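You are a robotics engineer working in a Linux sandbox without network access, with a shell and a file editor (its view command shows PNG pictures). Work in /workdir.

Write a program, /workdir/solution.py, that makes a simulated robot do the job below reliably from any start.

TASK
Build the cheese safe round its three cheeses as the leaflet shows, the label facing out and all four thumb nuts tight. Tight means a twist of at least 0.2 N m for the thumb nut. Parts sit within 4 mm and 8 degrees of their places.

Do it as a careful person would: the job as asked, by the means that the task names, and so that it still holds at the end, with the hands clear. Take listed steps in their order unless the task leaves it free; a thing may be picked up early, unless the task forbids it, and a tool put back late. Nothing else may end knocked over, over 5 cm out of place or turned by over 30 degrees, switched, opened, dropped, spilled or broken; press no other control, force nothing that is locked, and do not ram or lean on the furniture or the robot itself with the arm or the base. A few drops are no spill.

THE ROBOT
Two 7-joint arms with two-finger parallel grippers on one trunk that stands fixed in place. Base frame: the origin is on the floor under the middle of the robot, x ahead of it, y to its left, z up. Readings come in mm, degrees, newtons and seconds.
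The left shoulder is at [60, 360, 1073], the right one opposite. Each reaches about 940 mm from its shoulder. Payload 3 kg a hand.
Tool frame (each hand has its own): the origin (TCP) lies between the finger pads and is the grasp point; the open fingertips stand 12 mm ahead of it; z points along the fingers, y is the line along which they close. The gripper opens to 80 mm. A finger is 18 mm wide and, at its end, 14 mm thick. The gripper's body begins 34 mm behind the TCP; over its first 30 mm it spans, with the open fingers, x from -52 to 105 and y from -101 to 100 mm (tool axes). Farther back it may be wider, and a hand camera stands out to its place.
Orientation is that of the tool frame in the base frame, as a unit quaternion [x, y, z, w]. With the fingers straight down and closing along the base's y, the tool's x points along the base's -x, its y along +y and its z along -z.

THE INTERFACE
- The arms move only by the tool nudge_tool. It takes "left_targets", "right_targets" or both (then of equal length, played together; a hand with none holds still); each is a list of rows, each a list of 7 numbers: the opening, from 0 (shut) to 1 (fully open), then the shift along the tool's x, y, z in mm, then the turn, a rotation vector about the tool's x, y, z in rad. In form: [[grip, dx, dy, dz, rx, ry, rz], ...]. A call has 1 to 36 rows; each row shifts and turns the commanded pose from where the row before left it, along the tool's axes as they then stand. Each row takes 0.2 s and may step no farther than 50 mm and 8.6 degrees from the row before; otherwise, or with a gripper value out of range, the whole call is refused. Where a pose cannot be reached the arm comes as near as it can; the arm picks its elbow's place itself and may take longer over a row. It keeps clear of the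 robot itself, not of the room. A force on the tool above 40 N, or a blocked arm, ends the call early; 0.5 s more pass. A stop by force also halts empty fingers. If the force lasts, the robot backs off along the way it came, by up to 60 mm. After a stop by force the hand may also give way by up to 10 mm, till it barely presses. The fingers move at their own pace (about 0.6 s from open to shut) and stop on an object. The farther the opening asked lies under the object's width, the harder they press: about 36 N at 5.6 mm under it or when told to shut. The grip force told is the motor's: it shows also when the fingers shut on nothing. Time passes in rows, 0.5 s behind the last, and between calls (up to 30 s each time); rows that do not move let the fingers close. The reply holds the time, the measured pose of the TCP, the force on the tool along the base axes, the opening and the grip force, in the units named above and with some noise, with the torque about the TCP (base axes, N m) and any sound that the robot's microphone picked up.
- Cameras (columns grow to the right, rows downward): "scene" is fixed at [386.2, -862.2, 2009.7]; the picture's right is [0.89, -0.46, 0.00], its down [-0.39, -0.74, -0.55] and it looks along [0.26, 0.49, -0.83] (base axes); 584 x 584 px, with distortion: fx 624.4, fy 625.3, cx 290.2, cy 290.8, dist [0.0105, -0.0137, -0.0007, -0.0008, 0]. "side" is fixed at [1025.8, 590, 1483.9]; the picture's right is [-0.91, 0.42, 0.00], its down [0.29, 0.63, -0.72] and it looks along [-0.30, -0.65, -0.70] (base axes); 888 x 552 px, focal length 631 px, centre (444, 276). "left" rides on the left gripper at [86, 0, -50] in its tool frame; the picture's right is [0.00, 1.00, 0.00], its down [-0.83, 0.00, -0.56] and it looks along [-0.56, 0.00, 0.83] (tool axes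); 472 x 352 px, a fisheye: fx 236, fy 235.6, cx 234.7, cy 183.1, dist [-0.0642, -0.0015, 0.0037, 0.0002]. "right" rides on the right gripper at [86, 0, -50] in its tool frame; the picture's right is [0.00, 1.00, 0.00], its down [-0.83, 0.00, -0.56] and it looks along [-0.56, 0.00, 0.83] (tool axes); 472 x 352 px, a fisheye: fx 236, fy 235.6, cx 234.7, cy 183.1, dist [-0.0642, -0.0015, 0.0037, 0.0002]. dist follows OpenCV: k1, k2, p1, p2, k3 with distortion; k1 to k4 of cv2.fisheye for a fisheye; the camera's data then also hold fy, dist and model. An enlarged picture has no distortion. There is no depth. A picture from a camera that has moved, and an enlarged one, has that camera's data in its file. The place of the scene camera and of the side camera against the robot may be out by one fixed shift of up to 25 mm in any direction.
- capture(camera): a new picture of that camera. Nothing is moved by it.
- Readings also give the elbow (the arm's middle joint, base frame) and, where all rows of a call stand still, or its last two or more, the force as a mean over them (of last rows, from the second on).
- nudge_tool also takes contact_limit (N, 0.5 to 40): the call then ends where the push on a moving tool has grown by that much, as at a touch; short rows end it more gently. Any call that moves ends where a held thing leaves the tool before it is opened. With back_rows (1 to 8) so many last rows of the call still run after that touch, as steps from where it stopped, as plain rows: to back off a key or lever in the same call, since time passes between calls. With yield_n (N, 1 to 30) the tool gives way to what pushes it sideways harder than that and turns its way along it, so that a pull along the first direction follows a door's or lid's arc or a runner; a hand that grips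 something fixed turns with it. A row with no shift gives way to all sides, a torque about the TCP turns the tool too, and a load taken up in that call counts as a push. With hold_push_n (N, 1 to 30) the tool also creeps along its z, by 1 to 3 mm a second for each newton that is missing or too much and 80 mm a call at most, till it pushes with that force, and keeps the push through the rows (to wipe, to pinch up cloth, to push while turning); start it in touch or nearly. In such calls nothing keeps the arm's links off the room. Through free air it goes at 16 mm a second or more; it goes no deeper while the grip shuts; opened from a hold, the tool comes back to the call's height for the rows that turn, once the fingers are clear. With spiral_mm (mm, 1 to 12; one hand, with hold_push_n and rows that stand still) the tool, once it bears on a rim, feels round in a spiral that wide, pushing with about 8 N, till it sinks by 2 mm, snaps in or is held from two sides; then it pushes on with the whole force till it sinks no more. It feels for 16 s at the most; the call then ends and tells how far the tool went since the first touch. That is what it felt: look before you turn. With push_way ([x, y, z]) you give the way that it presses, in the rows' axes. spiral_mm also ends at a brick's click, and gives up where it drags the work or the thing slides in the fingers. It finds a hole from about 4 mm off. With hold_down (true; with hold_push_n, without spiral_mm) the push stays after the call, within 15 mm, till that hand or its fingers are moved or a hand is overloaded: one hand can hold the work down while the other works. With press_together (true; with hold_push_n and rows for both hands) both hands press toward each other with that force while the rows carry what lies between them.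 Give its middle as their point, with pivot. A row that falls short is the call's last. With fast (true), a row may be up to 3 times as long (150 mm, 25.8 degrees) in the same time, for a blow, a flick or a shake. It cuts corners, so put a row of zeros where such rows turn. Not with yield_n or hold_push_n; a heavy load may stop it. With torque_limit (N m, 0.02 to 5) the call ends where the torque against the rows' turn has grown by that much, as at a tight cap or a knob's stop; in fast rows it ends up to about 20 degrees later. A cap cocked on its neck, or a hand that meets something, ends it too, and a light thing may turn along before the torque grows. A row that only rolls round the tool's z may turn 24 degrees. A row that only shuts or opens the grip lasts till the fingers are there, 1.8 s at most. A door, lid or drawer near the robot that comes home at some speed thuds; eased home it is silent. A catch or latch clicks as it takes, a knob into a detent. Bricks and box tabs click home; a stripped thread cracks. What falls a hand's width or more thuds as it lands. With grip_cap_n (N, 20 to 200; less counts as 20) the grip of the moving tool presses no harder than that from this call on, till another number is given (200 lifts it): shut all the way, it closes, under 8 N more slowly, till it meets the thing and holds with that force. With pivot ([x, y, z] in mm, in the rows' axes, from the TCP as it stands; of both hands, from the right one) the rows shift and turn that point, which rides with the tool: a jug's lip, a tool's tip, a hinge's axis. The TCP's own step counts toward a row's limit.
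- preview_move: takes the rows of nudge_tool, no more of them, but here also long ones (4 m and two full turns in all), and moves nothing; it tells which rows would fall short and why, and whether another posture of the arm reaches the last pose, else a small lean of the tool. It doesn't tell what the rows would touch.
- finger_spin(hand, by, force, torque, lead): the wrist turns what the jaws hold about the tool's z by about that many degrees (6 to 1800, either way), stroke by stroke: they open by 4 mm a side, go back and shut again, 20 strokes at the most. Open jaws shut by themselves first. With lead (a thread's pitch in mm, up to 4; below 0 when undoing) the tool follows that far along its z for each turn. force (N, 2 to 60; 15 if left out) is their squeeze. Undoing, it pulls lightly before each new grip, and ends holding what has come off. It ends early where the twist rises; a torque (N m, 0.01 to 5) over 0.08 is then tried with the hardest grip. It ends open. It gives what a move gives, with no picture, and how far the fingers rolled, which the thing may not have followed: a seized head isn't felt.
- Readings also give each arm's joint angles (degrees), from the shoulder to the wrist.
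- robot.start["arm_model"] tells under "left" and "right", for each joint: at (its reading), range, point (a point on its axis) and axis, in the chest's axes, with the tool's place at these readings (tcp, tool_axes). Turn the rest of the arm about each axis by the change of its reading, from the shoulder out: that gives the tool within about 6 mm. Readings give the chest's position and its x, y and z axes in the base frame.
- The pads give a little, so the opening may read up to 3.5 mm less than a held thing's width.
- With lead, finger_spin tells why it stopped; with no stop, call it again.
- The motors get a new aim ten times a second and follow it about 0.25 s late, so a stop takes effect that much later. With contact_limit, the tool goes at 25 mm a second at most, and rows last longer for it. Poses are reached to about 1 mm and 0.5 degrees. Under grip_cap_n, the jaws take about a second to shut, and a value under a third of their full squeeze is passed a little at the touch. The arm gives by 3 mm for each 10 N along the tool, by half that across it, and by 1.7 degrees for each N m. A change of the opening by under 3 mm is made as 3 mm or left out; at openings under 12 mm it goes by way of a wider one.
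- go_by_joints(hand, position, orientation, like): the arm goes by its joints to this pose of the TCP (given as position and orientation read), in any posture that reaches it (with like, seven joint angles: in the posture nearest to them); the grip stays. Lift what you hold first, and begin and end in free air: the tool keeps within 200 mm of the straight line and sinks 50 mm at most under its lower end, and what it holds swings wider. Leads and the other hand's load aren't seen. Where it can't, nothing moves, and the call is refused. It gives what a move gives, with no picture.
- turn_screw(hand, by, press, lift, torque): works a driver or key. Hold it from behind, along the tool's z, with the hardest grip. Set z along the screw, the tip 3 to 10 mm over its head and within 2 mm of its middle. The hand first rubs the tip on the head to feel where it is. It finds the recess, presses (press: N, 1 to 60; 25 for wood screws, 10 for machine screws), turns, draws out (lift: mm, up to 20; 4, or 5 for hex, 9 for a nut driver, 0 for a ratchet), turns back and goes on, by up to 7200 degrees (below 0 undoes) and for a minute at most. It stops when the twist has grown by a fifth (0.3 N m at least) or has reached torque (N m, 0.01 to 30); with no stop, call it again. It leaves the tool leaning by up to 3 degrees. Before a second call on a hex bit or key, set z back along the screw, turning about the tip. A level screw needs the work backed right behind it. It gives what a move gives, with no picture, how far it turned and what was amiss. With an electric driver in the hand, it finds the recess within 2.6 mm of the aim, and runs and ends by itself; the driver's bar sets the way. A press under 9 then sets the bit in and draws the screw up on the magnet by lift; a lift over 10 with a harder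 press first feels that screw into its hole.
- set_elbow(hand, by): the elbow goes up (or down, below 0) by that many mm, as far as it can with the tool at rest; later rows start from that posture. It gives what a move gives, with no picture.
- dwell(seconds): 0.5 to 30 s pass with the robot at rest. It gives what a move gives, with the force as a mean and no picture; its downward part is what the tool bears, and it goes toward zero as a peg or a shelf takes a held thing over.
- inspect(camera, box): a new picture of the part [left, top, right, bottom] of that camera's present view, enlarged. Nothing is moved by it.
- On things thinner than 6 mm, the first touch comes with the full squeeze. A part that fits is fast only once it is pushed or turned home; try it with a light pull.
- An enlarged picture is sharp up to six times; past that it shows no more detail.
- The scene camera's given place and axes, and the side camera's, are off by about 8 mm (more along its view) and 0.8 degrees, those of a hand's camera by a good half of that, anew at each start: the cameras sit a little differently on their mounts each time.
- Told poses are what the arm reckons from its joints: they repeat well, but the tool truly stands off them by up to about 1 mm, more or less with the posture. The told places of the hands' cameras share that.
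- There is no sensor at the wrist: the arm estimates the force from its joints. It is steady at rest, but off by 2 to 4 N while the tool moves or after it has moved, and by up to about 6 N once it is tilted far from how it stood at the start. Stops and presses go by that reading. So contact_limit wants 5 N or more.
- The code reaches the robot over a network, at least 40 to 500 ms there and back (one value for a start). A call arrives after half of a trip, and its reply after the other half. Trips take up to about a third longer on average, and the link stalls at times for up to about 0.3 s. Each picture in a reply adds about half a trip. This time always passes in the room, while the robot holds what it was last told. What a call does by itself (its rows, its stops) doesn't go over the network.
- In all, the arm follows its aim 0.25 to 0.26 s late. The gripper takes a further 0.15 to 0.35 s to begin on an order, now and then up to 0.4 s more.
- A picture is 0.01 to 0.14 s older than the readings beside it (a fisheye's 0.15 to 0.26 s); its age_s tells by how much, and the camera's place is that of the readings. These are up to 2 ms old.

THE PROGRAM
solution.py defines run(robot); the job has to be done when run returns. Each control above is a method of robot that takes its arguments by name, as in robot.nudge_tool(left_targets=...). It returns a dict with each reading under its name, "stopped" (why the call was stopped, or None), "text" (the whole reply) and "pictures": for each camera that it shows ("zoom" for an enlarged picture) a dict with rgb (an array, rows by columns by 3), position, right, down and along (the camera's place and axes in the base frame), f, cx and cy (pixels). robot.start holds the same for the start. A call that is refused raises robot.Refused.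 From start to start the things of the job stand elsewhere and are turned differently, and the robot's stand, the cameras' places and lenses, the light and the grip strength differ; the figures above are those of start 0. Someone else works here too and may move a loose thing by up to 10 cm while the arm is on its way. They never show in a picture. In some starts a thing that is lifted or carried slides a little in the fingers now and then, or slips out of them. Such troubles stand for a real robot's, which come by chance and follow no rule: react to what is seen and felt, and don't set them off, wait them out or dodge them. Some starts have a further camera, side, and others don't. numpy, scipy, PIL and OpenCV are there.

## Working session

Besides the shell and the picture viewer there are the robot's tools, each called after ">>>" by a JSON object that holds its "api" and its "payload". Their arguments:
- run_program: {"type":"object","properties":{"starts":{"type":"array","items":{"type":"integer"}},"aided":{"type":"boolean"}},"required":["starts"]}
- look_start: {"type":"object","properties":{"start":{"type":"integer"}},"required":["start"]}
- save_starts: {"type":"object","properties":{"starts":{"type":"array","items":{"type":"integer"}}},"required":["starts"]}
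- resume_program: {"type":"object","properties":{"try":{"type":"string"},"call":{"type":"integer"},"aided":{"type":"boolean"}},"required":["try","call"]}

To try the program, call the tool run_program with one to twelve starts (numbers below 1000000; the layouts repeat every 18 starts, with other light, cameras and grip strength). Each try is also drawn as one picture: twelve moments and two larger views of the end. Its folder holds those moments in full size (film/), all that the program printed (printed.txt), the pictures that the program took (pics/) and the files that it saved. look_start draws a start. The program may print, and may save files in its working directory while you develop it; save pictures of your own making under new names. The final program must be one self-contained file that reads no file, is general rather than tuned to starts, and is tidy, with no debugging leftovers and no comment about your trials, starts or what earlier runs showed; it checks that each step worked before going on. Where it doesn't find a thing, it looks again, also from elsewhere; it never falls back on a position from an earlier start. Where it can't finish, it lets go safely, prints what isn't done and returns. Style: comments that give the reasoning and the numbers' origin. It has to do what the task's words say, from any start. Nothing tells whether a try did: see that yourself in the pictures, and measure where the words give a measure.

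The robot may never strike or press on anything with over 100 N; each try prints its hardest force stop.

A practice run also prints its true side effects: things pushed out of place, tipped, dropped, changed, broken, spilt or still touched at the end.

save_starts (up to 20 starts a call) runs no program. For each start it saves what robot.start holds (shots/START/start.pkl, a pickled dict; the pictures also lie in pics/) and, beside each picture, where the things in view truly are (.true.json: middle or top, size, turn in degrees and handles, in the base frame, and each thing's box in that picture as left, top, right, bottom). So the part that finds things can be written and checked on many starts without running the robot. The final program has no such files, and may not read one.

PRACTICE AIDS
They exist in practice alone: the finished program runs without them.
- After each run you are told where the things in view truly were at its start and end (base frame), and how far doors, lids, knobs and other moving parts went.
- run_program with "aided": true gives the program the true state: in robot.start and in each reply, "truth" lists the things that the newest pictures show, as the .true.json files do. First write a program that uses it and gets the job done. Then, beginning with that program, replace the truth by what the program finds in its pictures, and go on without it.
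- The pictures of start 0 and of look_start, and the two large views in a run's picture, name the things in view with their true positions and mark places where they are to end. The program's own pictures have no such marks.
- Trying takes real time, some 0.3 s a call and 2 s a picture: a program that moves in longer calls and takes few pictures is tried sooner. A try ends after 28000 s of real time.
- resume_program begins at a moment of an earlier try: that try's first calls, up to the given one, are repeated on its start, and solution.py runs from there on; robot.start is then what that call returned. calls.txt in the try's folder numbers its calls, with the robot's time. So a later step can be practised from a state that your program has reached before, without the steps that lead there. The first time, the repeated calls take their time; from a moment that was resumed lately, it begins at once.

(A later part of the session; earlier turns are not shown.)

```bash
cd /workdir; sed -n 500,668p dev/builder.py
```

```text
            if may_swing:
                self.check_hold(arm)
        raise Mishap(f"the {arm.held.kind} doesn't go in")

    def see_seated(self, part, seat, viewpoint):
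        """See that the part has stayed in its seat; from a second side, if in doubt.
        Along the line of sight a picture is good to about 1.5 mm."""
        arm = self.right
        for pose in (viewpoint, raised(viewpoint, 110) @ turn("z", 50 * np.sign(arm.twist(viewpoint)))):
            if gap(arm.aim, pose)[0] > 1:
                self.travel(arm, arm.within_reach(pose))
            part.pose = self.base.pose @ seat
            seen = self.look(arm, part, sigma=STANDING_ROUND if part.shape.is_round else SEATED)
            distance, angle = gap(part.pose, self.base.pose @ seat)
            if seen and distance < 3.5 and angle < 5:
                return
            if part.kind != "roof":     # which hides the base
                self.check_base(arm)
        raise Mishap(f"the {part.kind} doesn't sit right")

    def release(self, seat):
        arm, part = self.right, self.right.held
        self.let_go(arm)
        self.see_seated(part, seat, arm.aim)
        part.seat = seat

    # -- step 2: the rack

    def fit_rack(self):
        arm, rack = self.right, self.all_of("rack")[0]
        if arm.held and self.rack_seat(arm.grip, 8) is None:
            self.put_down(arm, rack.home)       # the base has been moved
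        if not arm.held:
            self.fetch_base()
            rack.pose = nearest_turn(rack.pose, yaw_of(self.base.pose), 180)
        grips = [grip for grip in rack_grips() if self.rack_seat(grip, 15) is not None]
        for grip in grips:
            grip.drawback = abs(yaw_of(self.rack_seat(grip, 15))) / 10     # it is turned round only if need be
        self.fetch("rack", grips)
        seat = self.rack_seat(arm.grip, 8)
        self.bring_over(seat, ROD_TOP)
        self.move({arm: [self.tool_for(arm, self.base.pose @ seat, 19)]}, step=25, settle=1)
        self.check_hold(arm)
        self.check_base(arm)
        self.ease_in(self.base.pose @ seat, 9, -1, may_swing=True)
        self.release(seat)

    def slide_to_work(self):
        arm, rack = self.right, self.all_of("rack")[0]

        def spare_reach(carried):
            return np.min([arm.spare_reach(carried((*rod, ROD_TOP + POST_HEIGHT))) for rod in RODS], 0)

        def goal_cost(carried, yaws):
            spare = spare_reach(carried)
            return np.where(spare > 25, 4 * np.abs(wrap(yaws + 90)) + 3 * np.maximum(80 - spare, 0), np.inf)

        grip = self.take(arm, rack, rack_grips())
        if not grip:
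            self.drag(self.base, reach_goal(arm, rack_grips()))
            raise Mishap("the rack's bar was out of reach")
        self.leave(arm)
        self.follow(rack)
        self.slide_base(Grip(rack.seat @ grip.pose, grip.width, grip.depth), goal_cost)
        self.let_go(arm)
        self.lift(arm, 100)
        self.check_base(arm)
        if spare_reach(partial(apply, self.base.pose)) < 15:
            raise Mishap("the base hasn't come along")

    # -- step 3: the cheeses

    def set_cheese(self, kind):
        """Each keeps the turn that it had on the slate, as far as the rods leave the hand room for that."""
        arm = self.right
        self.fetch(kind, cheese_grips(kind))
        cloud = self.cloud()

        def cost(seat):
            tool = self.tool_for(arm, self.base.pose @ seat)
            cramped = clearance(tool, arm.grip.opening, cloud) < 1.5 or not arm.reaches(tool)
            return abs(yaw_of(seat)) + 1000 * cramped

        seat = min((placed(CHEESES[kind], 0, FLOOR + SLAT_TOP, yaw) for yaw in range(-180, 180, 15)), key=cost)
        self.bring_over(seat, 20)
        self.move({arm: [self.tool_for(arm, self.base.pose @ seat, 5)]})
        self.feel(arm, self.tool_for(arm, self.base.pose @ seat, -0.5), 6.0, 1.5)
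        self.release(seat)

    def check_cheeses(self):
        """Look at those that have been set; one that has been pushed loses its seat and is set again."""
        arm = self.right
        for cheese in self.all_of(*CHEESES):
            if cheese.seat is not None:
                seat, cheese.seat = cheese.seat, None
                self.see_seated(cheese, seat, self.lookout(arm, self.base.pose @ tool_pose(seat[0, 3], 0, 110, 0)))
                cheese.seat = seat
            elif cheese.home is not None:
                self.set_cheese(cheese.kind)

    # -- step 4: the posts

    def set_post(self, rod):
        arm, seat, mouth = self.right, placed(*rod, FLOOR, POST_YAWS[rod]), ROD_TOP - FLOOR
        self.fetch("post", [grip for grip in post_grips() if abs(arm.twist(self.base.pose @ seat @ grip.pose)) < 135])
        self.travel(arm, self.against_table(arm, self.tool_for(arm, self.base.pose @ seat, mouth + 28)))
        self.check_hold(arm)
        self.bring_over(seat, mouth + 14, see_hold=False)
        target = self.ease_in(self.base.pose @ seat, mouth + 3, mouth - 6, may_swing=False)
        self.lower(self.tool_for(arm, target, 12))
        self.stir_in(self.base.pose @ seat)
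        self.release(seat)

    def stir_in(self, target):
        """The socket has less play than the rod, so the post often lands on its rim, 6 mm high. Lightly
        pressed, and swung round its top by a degree, its foot goes round the rod until it drops in."""
        arm = self.right
        for press in (0.6, 1.0, 0.3, 1.4, 0.6, 1.0):
            if self.feel(arm, self.tool_for(arm, target, -1.5), 6.0, 1.5) < 4:
                return
            pressed = self.tool_for(arm, target, self.pose_of(arm.held)[2, 3] - target[2, 3] - press)
            swings = [turn("z", way) @ turn("y", 1.0) @ turn("z", -way) for way in range(0, 540, 45)]
            self.move({arm: [pressed @ swing for swing in swings] + [pressed]})
        raise Mishap("the post doesn't go into its socket")

    # -- steps 5 and 6: the panels

    def hand_over_pose(self, yaw):
        """The left hand's, with the panel turned like this and low over the barest place that both arms reach."""
        left, panel, cloud = self.left, self.left.held, self.cloud()
        room = room_map(cloud, ROOM)
        tools = [self.tool_for(left, placed(*spot, TABLE + 10, yaw)) for spot in lattice((680, -160), (780, -40), 20)]
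        tools.sort(key=lambda tool: -room(apply(tool @ panel.pose, panel.shape.skin)).min())
        for height, tool in product(range(0, 200, 5), tools):
            tool = raised(tool, height)
            if (left.reaches(tool, 25) and not left.misses_at(raised(tool, 20)) and clearance(tool, left.grip.opening, cloud, panel) > 8
                    and clearance(tool @ shift(z=-left.grip.hover), left.grip.opening, cloud) > 12):
                return tool
        raise Failure("there is no room to hand the panel over")

    def hand_over(self, panel):
        """The left hand holds the panel out, far end to the right, just over the table;
        the right one looks at its face and at its end, and takes it by the top rail."""
        left, right = self.left, self.right
        end = -np.sign(left.grip.pose[0, 3])
        grip = rail_grip(panel, end)
        pose = self.hand_over_pose(-90 * end)
        if left.aim[2, 1] > 0.7:
            self.travel(left, tool_pose(*FROM_LEVEL))
        self.travel(left, raised(pose, 20))
        if self.feel(left, pose, step=4.0):     # it has sagged
            self.lift(left, 6)
        self.leave(left)
        try:
            above = panel.pose @ grip.pose @ shift(z=-grip.hover)
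            views = []
            for pose in (above @ shift(65, 25, -30) @ turn("z", 65), above):
                self.travel(right, pose, grip.opening, make_room=False)
                views.append(self.enlarged(right, apply(panel.pose, panel.shape.skin), 10))
            if fit(views, {panel: HELD_OUT}, self.in_room(), 16, FROM_AFAR)[panel] < 0.4:
                raise Mishap(f"the {panel.kind} can't be made out in the left hand")
            if panel.kind == "labelled panel":
                self.label_side = label_side(views[0], panel)
            self.reach_round(right, panel, grip)
            self.close_on(right, panel, grip)
        except Mishap:
            panel.pose, panel.hand, left.held = inverse(left.pose) @ panel.pose, left.name, panel
            raise
        self.let_go(left)
```

```bash
cd /workdir; cat dev/bench.py
```

```text
# ----------------------------------------------------------------------------
# The bench: what stands where, and moving among it
# ----------------------------------------------------------------------------

class Failure(Exception):
    """The job cannot go on."""


def freedom(part):
    if part.hand:
        return SUNK if part.kind == "nut" else GRIPPED_ROUND if part.shape.is_round else GRIPPED
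    return STANDING_ROUND if part.shape.is_round and not part.has_fallen else STANDING


# Stances (x, y, z, yaw) of the left and right hand for a look round the table.
# They are high above everything, and far enough apart in yaw to tell a shift
# of the camera on its hand from a shift of what it sees.
LOOK_ROUND = [((590, 250, 1080, 180), (610, -260, 1080, 180)),
              ((660, -20, 1020, 180), (740, -330, 1010, 110)),
              ((720, 90, 1010, 90), (680, -480, 1010, 180)),
              ((720, 330, 1010, 110), (760, -330, 1010, 270))]

# Joint angles at the arms' rest, from the arm model. With the elbow upright, fingers that point forwards and down
# come in line with the forearm, where the wrist flips and runs into its ends; with the elbow to the right they stay 15 degrees off it.
UPRIGHT = [-15, 12, 0, 113, 0, 55, -15]
ELBOW_RIGHT = [80, 47, -90, 107, 50, 79, -45]


class Grip:
    """A way to hold a part: the tool's pose in the part's frame, the part's width there, and how far the
    fingertips go down beside it. The hand looks from `hover` mm back; the open fingers have `margin` to each side."""

    def __init__(self, pose, width, depth, hover=45.0, drawback=0.0, settled=None, shut=0.0, margin=6.5):
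        self.pose, self.width, self.depth, self.hover, self.drawback = pose, width, depth, hover, drawback
        self.opening, self.shut = width + 2 * margin, shut
        self.settled = pose if settled is None else settled     # once the pads have lined the part up


class Bench(Rig):
    def __init__(self, robot):
        super().__init__(robot)
        self.parts = []
        self.lost = []          # those of them that have to be searched for

    def all_of(self, *kinds):
        return [part for part in self.parts if part.kind in kinds]

    @property
    def base(self):
        return self.all_of("base")[0]

    def built(self):
        return [part for part in self.parts if part.seat is not None]

    def pose_of(self, part):
        return getattr(self, part.hand).pose @ part.pose if part.hand else part.pose

    def in_room(self, arm=None):
        """The parts that stand free, and the one that this arm holds."""
        return [part for part in self.parts if part.hand in (None, arm and arm.name)]

    def cloud(self, without=()):
        """Points on all that stands free; the one on the floor is there for an empty table."""
        return np.vstack([np.zeros(3)] + [apply(p.pose, p.shape.skin) for p in self.in_room() if p not in without])

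    def follow(self, leader):
        """The base and what is built on it go together: where one of them is tells where all are."""
        pose = self.base.pose if leader.seat is None else leader.pose @ inverse(leader.seat)
        self.base.pose = placed(*pose[:3, 3], yaw_of(pose))
        for part in self.built():
            part.pose = self.base.pose @ part.seat

    def look(self, arm, part, sigma=None, least=0.45):
        """Enlarge a part and fit its pose. Returns whether it is there; if not, its pose stays as it was."""
        view, before = self.enlarged(arm, apply(part.pose, part.shape.skin), 10), part.pose
        if tilt_of(before) < 1:
            part.pose = placed(*part.place, yaw_of(before))
        if view and fit([view], {part: freedom(part) if sigma is None else sigma}, self.in_room(arm))[part] > least:
            return True
        part.pose = before
        return False

    # -- moving

    def way(self, arm, goal, cloud):
        """Straight there if that is clear, but a load only for a short way. Else a load
        is kept low, and an empty hand goes up, across and down, no higher than need be."""
        distance, angle = gap(arm.pose, goal)
        short = not arm.held or np.linalg.norm(goal[:2, 3] - arm.pose[:2, 3]) < 60
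        if distance < 15 and angle < 10 or short and is_clear(arm, [arm.aim, goal], cloud):
            return [goal]
        if arm.held:
            route = arm.route([arm.aim, *carry_route(arm, goal, cloud)], 29)
            return [arm.within_reach(pose) for pose in route[1:-1]] + [goal]
        for height in max(arm.aim[2, 3], goal[2, 3]) + np.arange(0, 330, 15):
            up, down = arm.climb(arm.aim, height), arm.climb(goal, height)[::-1]
            if height > 1130 or is_clear(arm, [up[-1], down[0]], cloud):
                break
        return up[1:] + down

    def travel(self, arm, goal, opening=None, make_room=True):
        """Go there past whatever stands between, while the other arm gets out of the way."""
        if opening is not None:
            arm.opening = opening
        arm.bound_for = goal
        goals, other = {arm: goal}, self.left if arm is self.right else self.right
        if make_room and not other.held and gap(other.pose, other.rest)[0] > 20:
            goals[other] = other.rest
        cloud = self.cloud()
        self.move({mover: self.checked_way(mover, aim, cloud) for mover, aim in goals.items()}, settle=1)

    def checked_way(self, arm, goal, cloud):
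        """With a tilted hand, a way can run the wrist into its ends. Then the fingers turn down half way; or the
        arm changes over by its joints, so high that its load may sink by 50 mm and still clear the rods."""
        poses = self.way(arm, goal, cloud)
        if max(arm.aim[2, 2], goal[2, 2]) < -np.cos(np.radians(15)) or self.can_follow(arm, poses):
            return poses
        for height, twist in product((960, 1060), (0, 60, -60)):
            up, down = arm.climb(arm.aim, height), arm.climb(goal, height)[::-1]
            place = (up[-1] + down[0])[:3, 3] / 2
            half_way = arm.within_reach(tool_pose(*place, arm.easy_yaw(place) + twist), 20)
            if is_clear(arm, [up[-1], half_way, down[0]], cloud) and self.can_follow(arm, [*up, half_way, *down]):
                return [*up, half_way, *down]
        for height in (1110, 1030):
            if self.can_follow(arm, arm.climb(arm.aim, height)):
                self.move({arm: arm.climb(arm.aim, height)})
                self.go_by_joints(arm, [arm.climb(goal, over)[-1] for over in (1110, 1080, 1140)], UPRIGHT)
                break
        poses = self.way(arm, goal, cloud)
        if not self.can_follow(arm, poses):
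            raise Mishap(f"the {arm.name} arm finds no way")
        return poses

    def feel(self, arm, goal, limit=7.0, step=5.0):
        """Go slowly to the goal and stop at a touch. Returns how far before the goal that came, 0 if none did.
        The stop comes 0.25 s late, which adds about 4 N for each mm of a step: short steps where a touch is likely."""
        stopped = self.play({arm: arm.rows([goal], step) + arm.still(1)}, contact_limit=limit)
        if stopped and "as much as was asked" not in stopped:
            raise Mishap(stopped)
        return gap(arm.pose, goal)[0] if stopped else 0.0

    def take_posture(self, arm, posture=UPRIGHT, slack=45):
        """Passing near the upright, the upper arm winds up bit by bit, which swings the elbow to one side."""
        has_flipped = arm.joints[5] < 0
        if (abs(arm.joints[2] - posture[2]) > slack or has_flipped) and not arm.held:
            self.travel(arm, arm.rest, make_room=False)
            self.go_by_joints(arm, [arm.within_reach(raised(arm.rest, height)) for height in (40, 70, 10)], posture)

    def set_opening(self, arm, opening):
        arm.opening = opening
        self.play({arm: arm.still(1)})

    # -- taking and leaving

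    def rate_grips(self, arm, part, grips):
        """The cost of the best grip, and that grip or None. It has most room for the
        fingers and least turn of the wrist, and hasn't gone wrong before."""
        cloud, best, least = self.cloud([part]), None, np.inf
        for grip in grips:
            tool = part.pose @ grip.pose
            way_in = [tool @ shift(z=-back) for back in np.linspace(grip.hover, 0, 3)]
            if (grip.drawback < least and arm.reaches(tool) and arm.reaches(way_in[0], 2)
                    and table_clearance(tool, grip.opening) > 1):
                room = min(clearance(pose, grip.opening, cloud) for pose in way_in)
                cost = grip.drawback + 40 / max(room, 0.1) + abs(arm.twist(tool)) / 90 + 3 * arm.misses_at(way_in[0]) ** 2
                if room > 1.5 and cost < least:
                    best, least = grip, cost
        return least, best

    def best_grip(self, arm, part, grips):
        return self.rate_grips(arm, part, grips)[1]

    def approach(self, arm, part, grips):
        """Look at the part from just before it, again if it isn't quite where it was; then
        bring the open fingers round it. Returns the grip, or None if this arm has none."""
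        for _ in range(5):
            grip, before = self.best_grip(arm, part, grips), part.pose
            if grip is None:
                return None
            self.travel(arm, part.pose @ grip.pose @ shift(z=-grip.hover), grip.opening)
            # A toppled panel shows only its edge from here; the search has seen it better.
            if not (part.kind in PANELS and part.has_fallen or self.look(arm, part)):
                self.lost.append(part)
                raise Mishap(f"the {part.kind} isn't where it was")
            if gap(before, part.pose)[0] < 8 and self.best_grip(arm, part, [grip]):
                self.reach_round(arm, part, grip)
                return grip
        raise Mishap(f"the {part.kind} can't be made out from close by")

    def reach_round(self, arm, part, grip):
        goal = part.pose @ grip.pose
        self.move({arm: [goal @ shift(z=-grip.depth - 5)]})
        if self.feel(arm, goal) > 2.5:
            self.move({arm: [goal @ shift(z=-grip.hover)]})
            raise Mishap(f"the fingers met something on their way round the {part.kind}")

    def close_on(self, arm, part, grip):
        """Shut the fingers and check by their opening that the part is between them."""
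        self.set_opening(arm, grip.shut)
        if not arm.pinches(grip):
            width = arm.width
            self.set_opening(arm, grip.opening)
            self.move({arm: [arm.pose @ shift(z=-grip.hover)]})
            raise Mishap(f"the fingers stopped at {width:.0f} mm, not on the {part.kind}")
        # The pads line the part up across them; along them it stays where it was.
        off = to_step(inverse(arm.pose) @ part.pose @ grip.pose) * (1, 0, 1, 0, 1, 0)
        part.pose, part.hand = from_step(off) @ inverse(grip.settled), arm.name
        arm.held, arm.grip = part, grip

    def take(self, arm, part, grips):
        """Returns the grip, or None if this arm has none."""
        if part.home is None:
            part.home = part.pose
        try:
            grip = self.approach(arm, part, grips)
            if grip:
                self.close_on(arm, part, grip)
        except Mishap:
            if part.has_fallen:     # it may lie otherwise than it seemed to
                self.lost.append(part)
            raise
        return grip

    def leave(self, arm):
        """From now on the held part counts as standing where it is."""
        part, arm.held = arm.held, None
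        part.pose, part.hand = arm.pose @ part.pose, None

    def let_go(self, arm):
        if arm.held:
            self.leave(arm)
        self.set_opening(arm, arm.grip.opening)
        self.move({arm: [arm.within_reach(arm.aim @ shift(z=-arm.grip.hover))]}, settle=1)

    def lift(self, arm, height):
        self.move({arm: [arm.within_reach(raised(arm.aim, height))]}, step=20)

    def tool_for(self, arm, pose, height=0.0):
        """Where the tool has to be for the held part to be this high over a pose."""
        return raised(pose, height) @ inverse(arm.held.pose)

    def put_down(self, arm, pose):
        """Set the held part down and see where it has come to rest."""
        part = arm.held
        self.travel(arm, self.tool_for(arm, pose, 20))
        with suppress(Mishap):      # if it can't be made out in the fingers, it goes all the way by feel
            self.check_hold(arm)
            self.move({arm: [self.tool_for(arm, pose, 5)]})
        self.feel(arm, self.tool_for(arm, pose, -0.7), step=2.0)
        self.let_go(arm)
        part.pose = part.home = pose
        if tilt_of(pose) > 1 or part.shape is not SHAPES[part.kind] or not self.look(arm, part):
            self.lost.append(part)
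            self.find_lost()

    def view_of_held(self, arm):
        return self.enlarged(arm, apply(self.pose_of(arm.held), arm.held.shape.skin), 16)

    def check_hold(self, arm, sigma=None):
        """See how the part sits in the fingers now. Returns by how many degrees it has swung."""
        part, before = arm.held, arm.held.pose
        if fit_held(self.view_of_held(arm), part, freedom(part) if sigma is None else sigma, self.in_room(arm)) < 0.45:
            part.pose = before
            raise Mishap(f"the {part.kind} doesn't sit in the fingers as it did")
        return gap(before, part.pose)[1]

    def against_table(self, arm, tool):
        """A pose near this one, and on the way to it, with bare table under the held part and behind
        its foot: wood doesn't show against wood. The lines of sight lean by 27 degrees."""
        room, offsets = room_map(self.cloud(), TABLE_AREA), lattice((-200, -200, 0), (260, 400, 0), 20)
        backdrop, places = apply(tool, lattice((-140, -30, 0), (0, 30, 0), 20)), tool[:3, 3] + offsets
        cost = (1.5 * np.linalg.norm(offsets, axis=1) + 0.5 * np.linalg.norm((places - arm.pose[:3, 3])[:, :2], axis=1)
                + 4 * (110 - room(places)).clip(0))
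        return next((frame(offset) @ tool for offset in offsets[np.argsort(cost)]
                     if room(backdrop + offset).min() > 18 and arm.is_at_ease(frame(offset) @ tool)), tool)

    def best_lie(self, arm):
        """How the held part can be set down with the fingers closing level and the hand off the table: as nearly
        upright as can be. A round part rolls to rest from any lean; a tall one has to settle upright, or else lie."""
        part = arm.held
        steady = np.degrees(np.arctan2(0.7 * part.shape.high[1], part.shape.middle[2]))
        attitudes = [tool_pose(0, 0, 0, 0, tilt) @ frame(axes=part.pose[:3, :3]) for tilt in sorted(range(-77, 78), key=abs)]
        for attitude in sorted(attitudes, key=lambda attitude: tilt_of(attitude) // 2.5):
            lean = tilt_of(attitude)
            lie = part.shape.resting(attitude if lean > 2.5 else np.eye(4))
            if ((part.shape.is_round or lean < max(steady, 2.5) or abs(lean - 90) < 2.5)
                    and table_clearance(self.tool_for(arm, shift(800, 0, TABLE) @ lie), arm.grip.opening) > 1):
                return lie
        raise Failure(f"the {part.kind} can't be set down as it is held")

    def free_spots(self, arm, keep_clear):
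        """Poses for the held part, on the table or the slate, the roomiest first. The right arm reaches them too, unless
        the part only has to keep clear of something. One that is going to lie is stood up best with its top to the right."""
        def awkwardness(pose):
            tool = self.tool_for(arm, pose)
            return abs(arm.twist(tool)) + 10 * arm.want_of_bend(tool) + 300 * pose[1, 2] * (tilt_of(pose) > 45)

        part, lie, cloud = arm.held, self.best_lie(arm), self.cloud()
        things, slate = np.vstack([cloud, keep_clear]), self.all_of("slate")[0]
        on_table = lattice((600, -300, TABLE), (800, 300, TABLE), 10)
        on_slate = apply(slate.pose, lattice((-90, 0, SLATE_TOP), (90, 0, SLATE_TOP), 10))
        room = np.r_[room_map(things, ROOM)(on_table).clip(0, 90),
                     room_map(things[things[:, 2] > TABLE + SLATE_TOP + 2], ROOM)(on_slate).clip(0, 75) - 25]
        spots = np.vstack([on_table, on_slate])
        too_far = self.right.spare_reach(spots + 15 * UP) < 15
        merit = (np.minimum(room, spots[:, 0] - 570) - 20 * too_far
                 - np.linalg.norm(spots - self.pose_of(part)[:3, 3], axis=1) / 30)
        for spot, is_too_far in zip(spots[np.argsort(-merit)], too_far[np.argsort(-merit)]):
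            if arm.spare_reach(spot + 15 * UP) > 15 and (len(keep_clear) or not is_too_far):
                for pose in sorted((placed(*spot, yaw) @ lie for yaw in range(0, 360, 30)), key=awkwardness):
                    tool = self.tool_for(arm, pose, 9)
                    way = [raised(tool, 15), *(tool @ shift(z=-back) for back in np.linspace(0, arm.grip.hover, 4))]
                    if not arm.misses_at(tool) and clearance(tool, arm.grip.opening, cloud, part) > 8 and all(
                            arm.reaches(each, 12) and arm.want_of_bend(each) < 15 and clearance(each, 80, cloud) > 8
                            for each in way):
                        yield pose

    def free_spot(self, arm, keep_clear=np.zeros((0, 3))):
        spots = list(islice(self.free_spots(arm, keep_clear), 12))
        if not spots:
            raise Failure(f"there is no room to put the {arm.held.kind} down")
        return next((spot for spot in spots if self.can_follow(arm, [self.tool_for(arm, spot)])), spots[0])

    # -- things that are not where they were

    def lookout(self, arm, pose):
        """A place to look from, as far over this pose as need be; an empty hand opens wide, so that it hides least."""
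        if not arm.held:
            arm.opening = 80.0
        cloud = self.cloud()
        for height in range(60 if arm.held else 0, 300, 20):
            stand = arm.within_reach(raised(pose, height), 20)
            if clearance(stand, arm.span, cloud, arm.held) > 15:
                break
        return stand

    def views_round(self, part, close):
        """Three pictures by the nearer arm: enlarged ones from close by, yet over all loose parts, or wide ones."""
        place = part.middle
        arm = min(self.arms, key=lambda arm: np.linalg.norm(place - arm.shoulder))
        self.take_posture(arm)
        height, views = max(place[2], TABLE + 25) + 130 if close else 1010, []
        for twist in np.array([100, 0, -100]) * (1 if arm.twist(arm.aim) > 0 else -1):
            self.travel(arm, self.lookout(arm, tool_pose(*place[:2], height, arm.easy_yaw(place) + twist) @ shift(50)))
            views.append(self.enlarged(arm, apply(part.pose, part.shape.skin), 25) if close else self.picture(arm))
        return [view for view in views if view]

    def look_from(self, stances):
        cloud = self.cloud()
        self.move({arm: self.way(arm, self.lookout(arm, tool_pose(*stance)), cloud)
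                   for arm, stance in zip(self.arms, stances)}, settle=2)
        return [self.picture(arm) for arm in self.arms]

    def search(self, part):
        """Look round the part's last place, then over the whole table, and check each likely place from close by.
        Chance alone gives a support of up to 0.5, so a find under 0.62 is taken only if there is no better one."""
        gone = [self.base, *self.built()] if part is self.base or part.seat is not None else []
        others = [other for other in self.in_room() if other not in gone + self.lost]
        cargo, best, most = self.built() if part is self.base else [], None, 0.5
        for attempt in range(4):
            if attempt % 2:
                stances = np.add(LOOK_ROUND, np.array([-4, 20, 0, 10]) * (attempt - 1))
                views, area = [view for pair in stances for view in self.look_from(pair)], TABLE_AREA
            else:
                views, area = self.views_round(part, close=False), (part.middle[:2] - 170, part.middle[:2] + 170)
            for guess in islice(likely_places(part, views, area, others, cargo), 3):
                close = self.views_round(guess, close=True)
                found, support = make_out(guess, close, others, cargo)
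                if support > most:
                    best, most = (found.shape, oriented(found, part.pose, close)), support
                if support > 0.62:
                    break
            if most > 0.62 or best and attempt:
                part.shape, part.pose = best
                return self.follow(part)
        raise Failure(f"the {part.kind} is not to be found")

    def find_lost(self):
        while self.lost:
            self.search(self.lost[0])
            self.lost = [part for part in self.lost if part is not self.lost[0]]

    def withdraw(self, arm, least=0):
        """Rise gently, by `least` mm or more, until the hand and its load are clear of everything."""
        def room(pose):
            return min(clearance(pose, arm.span, cloud, arm.held), table_clearance(pose, arm.span, arm.held) + 5)

        cloud = self.cloud(self.lost)
        height = next((height for height in range(least, 200, 5) if room(raised(arm.aim, height)) >= 12), 200)
        for _ in range(3):
            if height >= 3:
                height = self.feel(arm, arm.within_reach(raised(arm.aim, height)), limit=12.0)

    def get_clear(self):
        """After a mishap: open the empty hands, note what has left the fingers, and rise off the work."""
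        self.play({arm: arm.still(2) for arm in self.arms})
        for arm in self.arms:
            is_open = arm.squeeze <= 2
            if arm.held and not arm.pinches(arm.grip):
                self.lost.append(arm.held)
                self.leave(arm)
                is_open = False
            if arm.held or is_open:
                self.withdraw(arm)
            else:
                self.set_opening(arm, arm.grip.opening)
                self.withdraw(arm, int(arm.grip.hover))

    def stand_down(self):
        """Put back whatever is still held, by feel, and take the hands away."""
        with suppress(Mishap, self.robot.Refused):
            self.get_clear()
        for arm in self.arms:
            with suppress(Mishap, Failure, self.robot.Refused):
                if arm.held:
                    spot = arm.held.home
                    tool = self.tool_for(arm, spot)
                    if not arm.reaches(tool) or table_clearance(tool, arm.grip.opening) < 1:
                        spot = self.free_spot(arm)
                    self.travel(arm, self.tool_for(arm, spot, 35), make_room=False)
                    self.feel(arm, self.tool_for(arm, spot, -10), step=2.0)
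                    self.let_go(arm)
                self.travel(arm, arm.rest, make_room=False)
```

```bash
cd /workdir; cat dev/finder.py
```

```text
# ----------------------------------------------------------------------------
# Finding parts whose places are not known
# ----------------------------------------------------------------------------

# Tone and its spread for each material, measured against the table's tone in
# the same camera, which cancels that camera's colour cast and brightness.
COLOURS = {
    "table": ((0.0, 0.0, 0.0), (0.07, 0.07, 0.9)),
    "wood": ((0.35, -0.19, -0.03), (0.07, 0.1, 0.4)),
    "pale wood": ((0.27, -0.07, 0.36), (0.08, 0.09, 0.4)),
    "cream": ((0.14, 0.11, 0.47), (0.08, 0.08, 0.35)),
    "blue": ((-0.15, 0.31, 0.0), (0.13, 0.15, 0.5)),
    "brass": ((0.32, -0.85, 0.0), (0.2, 0.4, 0.9)),
    "white": ((0.12, 0.19, 0.62), (0.09, 0.1, 0.3)),
    "grey": ((0.11, 0.21, -0.05), (0.07, 0.08, 0.3)),
    "orange": ((0.45, -0.36, 0.26), (0.09, 0.11, 0.3)),
    "dark": ((0.11, 0.24, -0.6), (0.08, 0.1, 0.35)),
}


def tone(rgb):
    """Red against green, blue against green, and green, as logarithms."""
    red, green, blue = np.moveaxis(np.log(rgb + 4), -1, 0)
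    return np.stack([red - green, blue - green, green], -1)


def learn_table_tone(view):
    """The table's tone is the commonest one where the table lies in the picture."""
    seen = apply(inverse(view.eye()), lattice((*TABLE_AREA[0], TABLE), (*TABLE_AREA[1], TABLE), 12))
    tones = tone(view.colours(to_pixels(view.lens, seen[view.shows(seen)])[None])[0])
    alike = np.linalg.norm(tones[:, None, :2] - tones[None, ::10, :2], axis=2) < 0.04
    view.camera.table_tone = np.median(tones[alike[:, alike.sum(0).argmax()]], 0)


def likeness(view, rgb, colour):
    middle, width = COLOURS[colour]
    # In a bright picture the colour's red may lie beyond what the sensor can show.
    red, blue, green = view.camera.table_tone + middle
    expected = tone(np.minimum(np.exp(green + np.array([red, 0, blue])) - 4, 245))
    return np.exp(-0.5 * (((tone(rgb) - expected) / width) ** 2).sum(-1))


class Overhead:
    """All views laid onto one level plane. What lies in that plane agrees
    between them; what lies above or below it smears."""

    def __init__(self, views, height, low, high, pitch, colour):
        xs, ys = np.arange(low[0], high[0], pitch), np.arange(low[1], high[1], pitch)
        self.grid = np.stack(np.meshgrid(xs, ys, height, indexing="ij"), -1)[:, :, 0]
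        size = self.grid.shape[:2]
        total, self.colour, self.edges = np.full(size, 1e-9), np.zeros(size), np.zeros((8, *size))
        for view in views:
            seen = apply(inverse(view.eye()), self.grid.reshape(-1, 3))
            pixels = to_pixels(view.lens, seen).reshape(*size, 2)
            distance = np.linalg.norm(seen, axis=1).reshape(size)
            # Near and steep views count most.
            weight = view.usable(pixels) * (seen[:, 2].reshape(size) > 5) * (view.eye()[2, 3] - height) / distance ** 4
            weight *= view.lens["f"] * 1e6
            if weight.max() <= 0:
                continue
            rgb = view.colours(pixels)
            shades = cv2.GaussianBlur(np.log(rgb + 15), (0, 0), 0.7)
            by_x, by_y = np.gradient(shades, axis=(0, 1))
            for k, angle in enumerate(np.arange(8) * np.pi / 8):
                across = np.linalg.norm(by_x * np.cos(angle) + by_y * np.sin(angle), axis=2)
                along = np.linalg.norm(by_y * np.cos(angle) - by_x * np.sin(angle), axis=2)
                strength = np.maximum(across - along, 0)
                self.edges[k] += weight * cv2.dilate(strength / (strength + 0.06), np.ones((2, 2)))
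            self.colour += weight * np.sqrt(likeness(view, rgb, colour))
            total += weight
        self.colour, self.edges = (self.colour / total) ** 2, self.edges / total


def top_face(shape, attitude):
    """Height, inner points, rim points and rim headings of the face that a part shows from above."""
    height = shape.top + attitude[2, 3] if tilt_of(attitude) < 1 else apply(attitude, shape.hull)[:, 2].max()
    if shape.is_round:
        headings = np.arange(24) * np.pi / 12
        rim = shape.high[0] * np.column_stack([np.cos(headings), np.sin(headings)])
        return height, np.vstack([0.7 * rim, 0.35 * rim[::2]]), rim, headings
    points, directions = shape.seen_from(1000 * attitude[2, :3])
    points, directions = apply(attitude, points), directions @ attitude[:3, :3].T
    inner = apply(attitude, skin_of(grown(shape.boxes, -2.0), spacing=4.0))
    inner = inner[np.abs(inner[:, 2] + 2 - height) < 0.5, :2]
    inner = inner[np.linalg.norm(inner, axis=1) >= shape.bore]
    level = np.flatnonzero((np.abs(points[:, 2] - height) < 0.5) & (np.abs(directions[:, 2]) < 0.1))
    level = level[::1 + len(level) // 120]
    headings = np.arctan2(directions[level, 1], directions[level, 0]) + np.pi / 2
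    return height, inner[np.linspace(0, len(inner) - 1, 41).astype(int)], points[level, :2], headings


def candidates(views, shape, low, high, count, attitude=np.eye(4)):
    """Likely poses within an area, with their scores, best first: the part's colour inside
    its top face, edges along that face's rim, and other colours round it and in its bore."""
    height, inner, rim, headings = top_face(shape, attitude)
    half = np.abs(rim).max(0)
    radius, pitch = np.linalg.norm(half), 3.0 if half.min() > 30 else 2.0
    ring = along_edges(rectangle(*(half + 7), 0), half.sum() / 8)[0][:, :2]
    border = int((radius + 12) / pitch) + 1
    plane = Overhead(views, TABLE + height, np.subtract(low, border * pitch), np.add(high, border * pitch),
                     pitch, shape.colour)
    width = plane.colour.shape[1]
    colour, edges = plane.colour.ravel(), plane.edges.reshape(8, -1)
    core = 2 * int(half.min() / pitch) + 1
    cells = np.argwhere(cv2.blur(plane.colour, (core, core))[border:-border, border:-border] > 0.15) + border
    cells = cells @ (width, 1)
    yaws = [0.0] if shape.is_round else np.arange(0, shape.period, min(np.degrees(2 * pitch / radius), 10))
    hollow = 1 - colour[cells] if shape.bore else 1.0

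    def at(points, yaw, among):
        return among[:, None] + np.rint(points @ turn("z", yaw)[:2, :2].T / pitch).astype(int) @ (width, 1)

    scores = np.zeros((len(yaws), len(cells)))
    for row, yaw in zip(scores, yaws):
        filled = hollow * colour[at(inner, yaw, cells)].mean(1) * (1 - 0.8 * colour[at(ring, yaw, cells)].mean(1))
        best = np.argsort(-filled)[:1500]
        bins = np.rint((headings + np.radians(yaw)) * 8 / np.pi).astype(int) % 8
        row[best] = filled[best] * edges[bins, at(rim, yaw, cells[best])].mean(1) ** 2
    found, places = [], plane.grid.reshape(-1, 3)[cells, :2]
    while len(found) < count and scores.size and scores.max() > 0.003:
        row, column = np.unravel_index(scores.argmax(), scores.shape)
        pose = placed(*places[column], TABLE, yaws[row])
        found.append((pose @ attitude, scores[row, column]))
        scores[:, (np.abs((places - places[column]) @ pose[:2, :2]) < 0.8 * half + 8).all(1)] = 0
    return found


def nearest_turn(pose, yaw, period):
    """The same placing of a part that repeats every `period` degrees, turned as near to `yaw` as it can be."""
    return pose @ turn("z", period * round(wrap(yaw - yaw_of(pose)) / period))


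def sighting(view, part):
    """The edges of a board in the view of a camera that may sit far off its told place."""
    best, best_support = None, 0.72
    # A camera that sits higher or lower sees the board smaller or larger.
    for lift in (0, -6, 6, -12, 12, -18, 18):
        for pose, _ in candidates([view], part.shape, part.place[:2] - 50, part.place[:2] + 50, 1, shift(z=lift)):
            seen = Part(part.kind, nearest_turn(pose, yaw_of(part.pose), 180))
            found = fit([view], {seen: UNBOUND}, reach=6, widths=FROM_AFAR)[seen]
            if found > best_support:
                best, best_support = traces_of([view], [seen], [], 0.6)[0], found
                best.part = part
        if best_support > 0.86:
            break
    return best


def calibrate(traces):
    """Find how the cameras sit on the hands from sightings of the base and the
    roof. Returns the sightings that agree with each other."""
    traces = list(traces)
    while traces:
        priors = {t.part: (t.part.pose, STANDING) for t in traces}
        for window in (300, 30, 3):
            for trace in traces:
                trace.window = window
            solve(traces, priors, calibrate=True)
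        worst = max(traces, key=lambda t: np.linalg.norm(t.view.error[:3, 3]))
        if np.linalg.norm(worst.view.error[:3, 3]) < 1.0:    # the arm itself errs by up to 1 mm
            break
        traces.remove(worst)
    return traces


def best_views(part, views, count=3):
    """The views that show the part largest."""
    def size(view):
        seen = apply(view.seen_pose(part), part.shape.skin[::5])
        return (view.shows(seen) * view.lens["f"] ** 0.5 / np.linalg.norm(seen, axis=1) ** 2).sum()
    return sorted(views, key=size)[-count:]


def overlaps(part, others):
    """Does it take up room that others have? The box round a turned body has empty corners, 0.3 radii deep;
    the lie of a part that has toppled or is propped up is known to about 4 mm. The base is solid only under its recess."""
    shape = part.shape
    depth = 1 + 0.3 * shape.high[0] if shape.is_round else 4.0 if tilt_of(part.pose) > 3 else 2.5
    for other in others:
        for points, inset in (other.shape.skin, 0), (other.shape.core, 3):
            solid = points[points[:, 2] < FLOOR - 2] if other.kind == "base" else points
            points = apply(inverse(part.pose) @ other.pose, solid)
            if other.kind != "stand" and nearest_box(points, shape.bulk, 1.0) < inset - depth:
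                return True
    return False


def ground_at(place, others):
    """The height of the highest flat thing at a place."""
    heights = [TABLE]
    for other in others:
        spot = apply(inverse(other.pose), place)[:2]
        heights += [other.place[2] + (STAND_FLOOR if other.kind == "stand" else high[2])
                    for low, high in other.shape.boxes if ((low[:2] < spot) & (spot < high[:2])).all()]
    return max(heights)


def make_out(guess, views, others, cargo):
    """Fit a part in each way in which it may rest about there: level, or propped up by something. Returns
    the best fit and its support. A loose fit finds edges more easily, so it has to be better by a margin.
    The cargo is what is built on the part and hides some of it."""
    shape, yaw, ground = guess.shape, yaw_of(guess.pose), ground_at(guess.middle, others)
    if shape.is_round:
        level = [np.eye(4), turn("x", 180)]
        propped = [np.eye(4)] + [turn("z", heading) @ turn("x", 100) for heading in range(0, 360, 30)]
    else:
        # A post's grooves and a short panel's length are easily mistaken by a quarter turn.
        quarters = 4 if shape.bore else 2 if guess.has_fallen and guess.kind == "short panel" else 1
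        level = [turn("z", 90 * quarter) @ turn("x", 90 * guess.has_fallen) for quarter in range(quarters)]
        propped = [turn(axis, degrees) @ lie for lie in level[:2] for axis in "xy" for degrees in (-20, -8, 8, 20)]
    # Over the base, a part may also have dropped into its seat or be caught on the rods.
    seats = TABLE + np.array([FLOOR, EAVES, ROD_TOP - 6, ROD_TOP]) if max(ground, guess.place[2]) > TABLE + 15 else []
    if guess.kind in PANELS and not guess.has_fallen:   # it can't stand on anything high
        ground, seats = min(ground, TABLE + DECK), []
    fits = []
    for attitudes, heights, sigma, margin in ((level, {TABLE, ground, *seats}, STANDING, 0),
                                              (propped, {TABLE, ground}, PROPPED, 0.08)):
        for attitude, height in product(attitudes, heights):
            part = Part(guess.kind, placed(*guess.middle[:2], height, yaw) @ shape.resting(attitude), shape=shape)
            hiding = others + [Part(each.kind, part.pose @ each.seat) for each in cargo]
            support = fit(views, {part: sigma}, hiding, 8 if shape.is_round else 14, FROM_AFAR)[part]
            if apply(part.pose, shape.hull)[:, 2].min() > TABLE - 6 and not overlaps(part, others):
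                fits.append((part, support - margin))
    return max(fits, key=lambda found: found[1], default=(guess, 0.0))


def likely_places(part, views, area, others, cargo):
    """Where a missing part may be, standing or toppled, likeliest first."""
    kind = part.kind
    ways = [(SHAPES[kind], np.eye(4))]
    if kind in TOPPLED:
        ways.append((TOPPLED[kind], TOPPLED[kind].resting(turn("x", 90))))
    heights = {0, 16, 16 * min(round((part.place[2] - TABLE) / 16), 10)}    # no higher than the rods
    found = [(Part(kind, pose, shape=shape), score) for (shape, attitude), height in product(ways, heights)
             for pose, score in candidates(views, shape, *area, 7, raised(attitude, height))]
    if not part.has_fallen:     # right below, in its slot or seat, it hardly stands out
        found.append((Part(kind, placed(*part.place, yaw_of(part.pose))), 0.2))
    tried = [other for other in others if other.kind == kind]
    for guess, _ in sorted(found, key=lambda pair: -pair[1])[:24]:
        if not any(np.linalg.norm((guess.middle - other.middle)[:2]) < 10 and guess.has_fallen == other.has_fallen
                   for other in tried):
            tried.append(guess)
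            guess, support = make_out(guess, best_views(guess, views), others, cargo)
            if support > 0.4:
                yield guess


def bluntness(views, panel):
    """A panel's two lower corners are cut off by 3 mm: right in them, the colour isn't that of the wood farther in."""
    changes = []
    for view, end in product(views, (-1, 1)):
        pose = view.seen_pose(panel)
        face = 3 * np.sign(inverse(pose)[1, 3])
        pair = apply(pose, [(end * (panel.shape.high[0] - inward), face, inward) for inward in (0.8, 4)])
        if view.shows(pair).all():
            corner, wood = np.log(view.colours(to_pixels(view.lens, pair)[None])[0] + 15)
            changes.append(np.linalg.norm(corner - wood))
    return np.mean(changes or [0.5])


def oriented(found, last, views):
    """The outline doesn't tell a part's front, so it counts as having turned as little as can be since its
    last pose. A panel that lies has its foot at the blunter corners, a post at the end nearer to where that was."""
    if found.shape is not TOPPLED.get(found.kind):
        return nearest_turn(found.pose, yaw_of(last), found.shape.period)
    ends = found.pose, found.pose @ shift(z=found.shape.high[2]) @ turn("y", 180)
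    if found.kind in PANELS:
        return max(ends, key=lambda end: bluntness(views, Part(found.kind, end)))
    return min(ends, key=lambda end: gap(end, last)[0])
```

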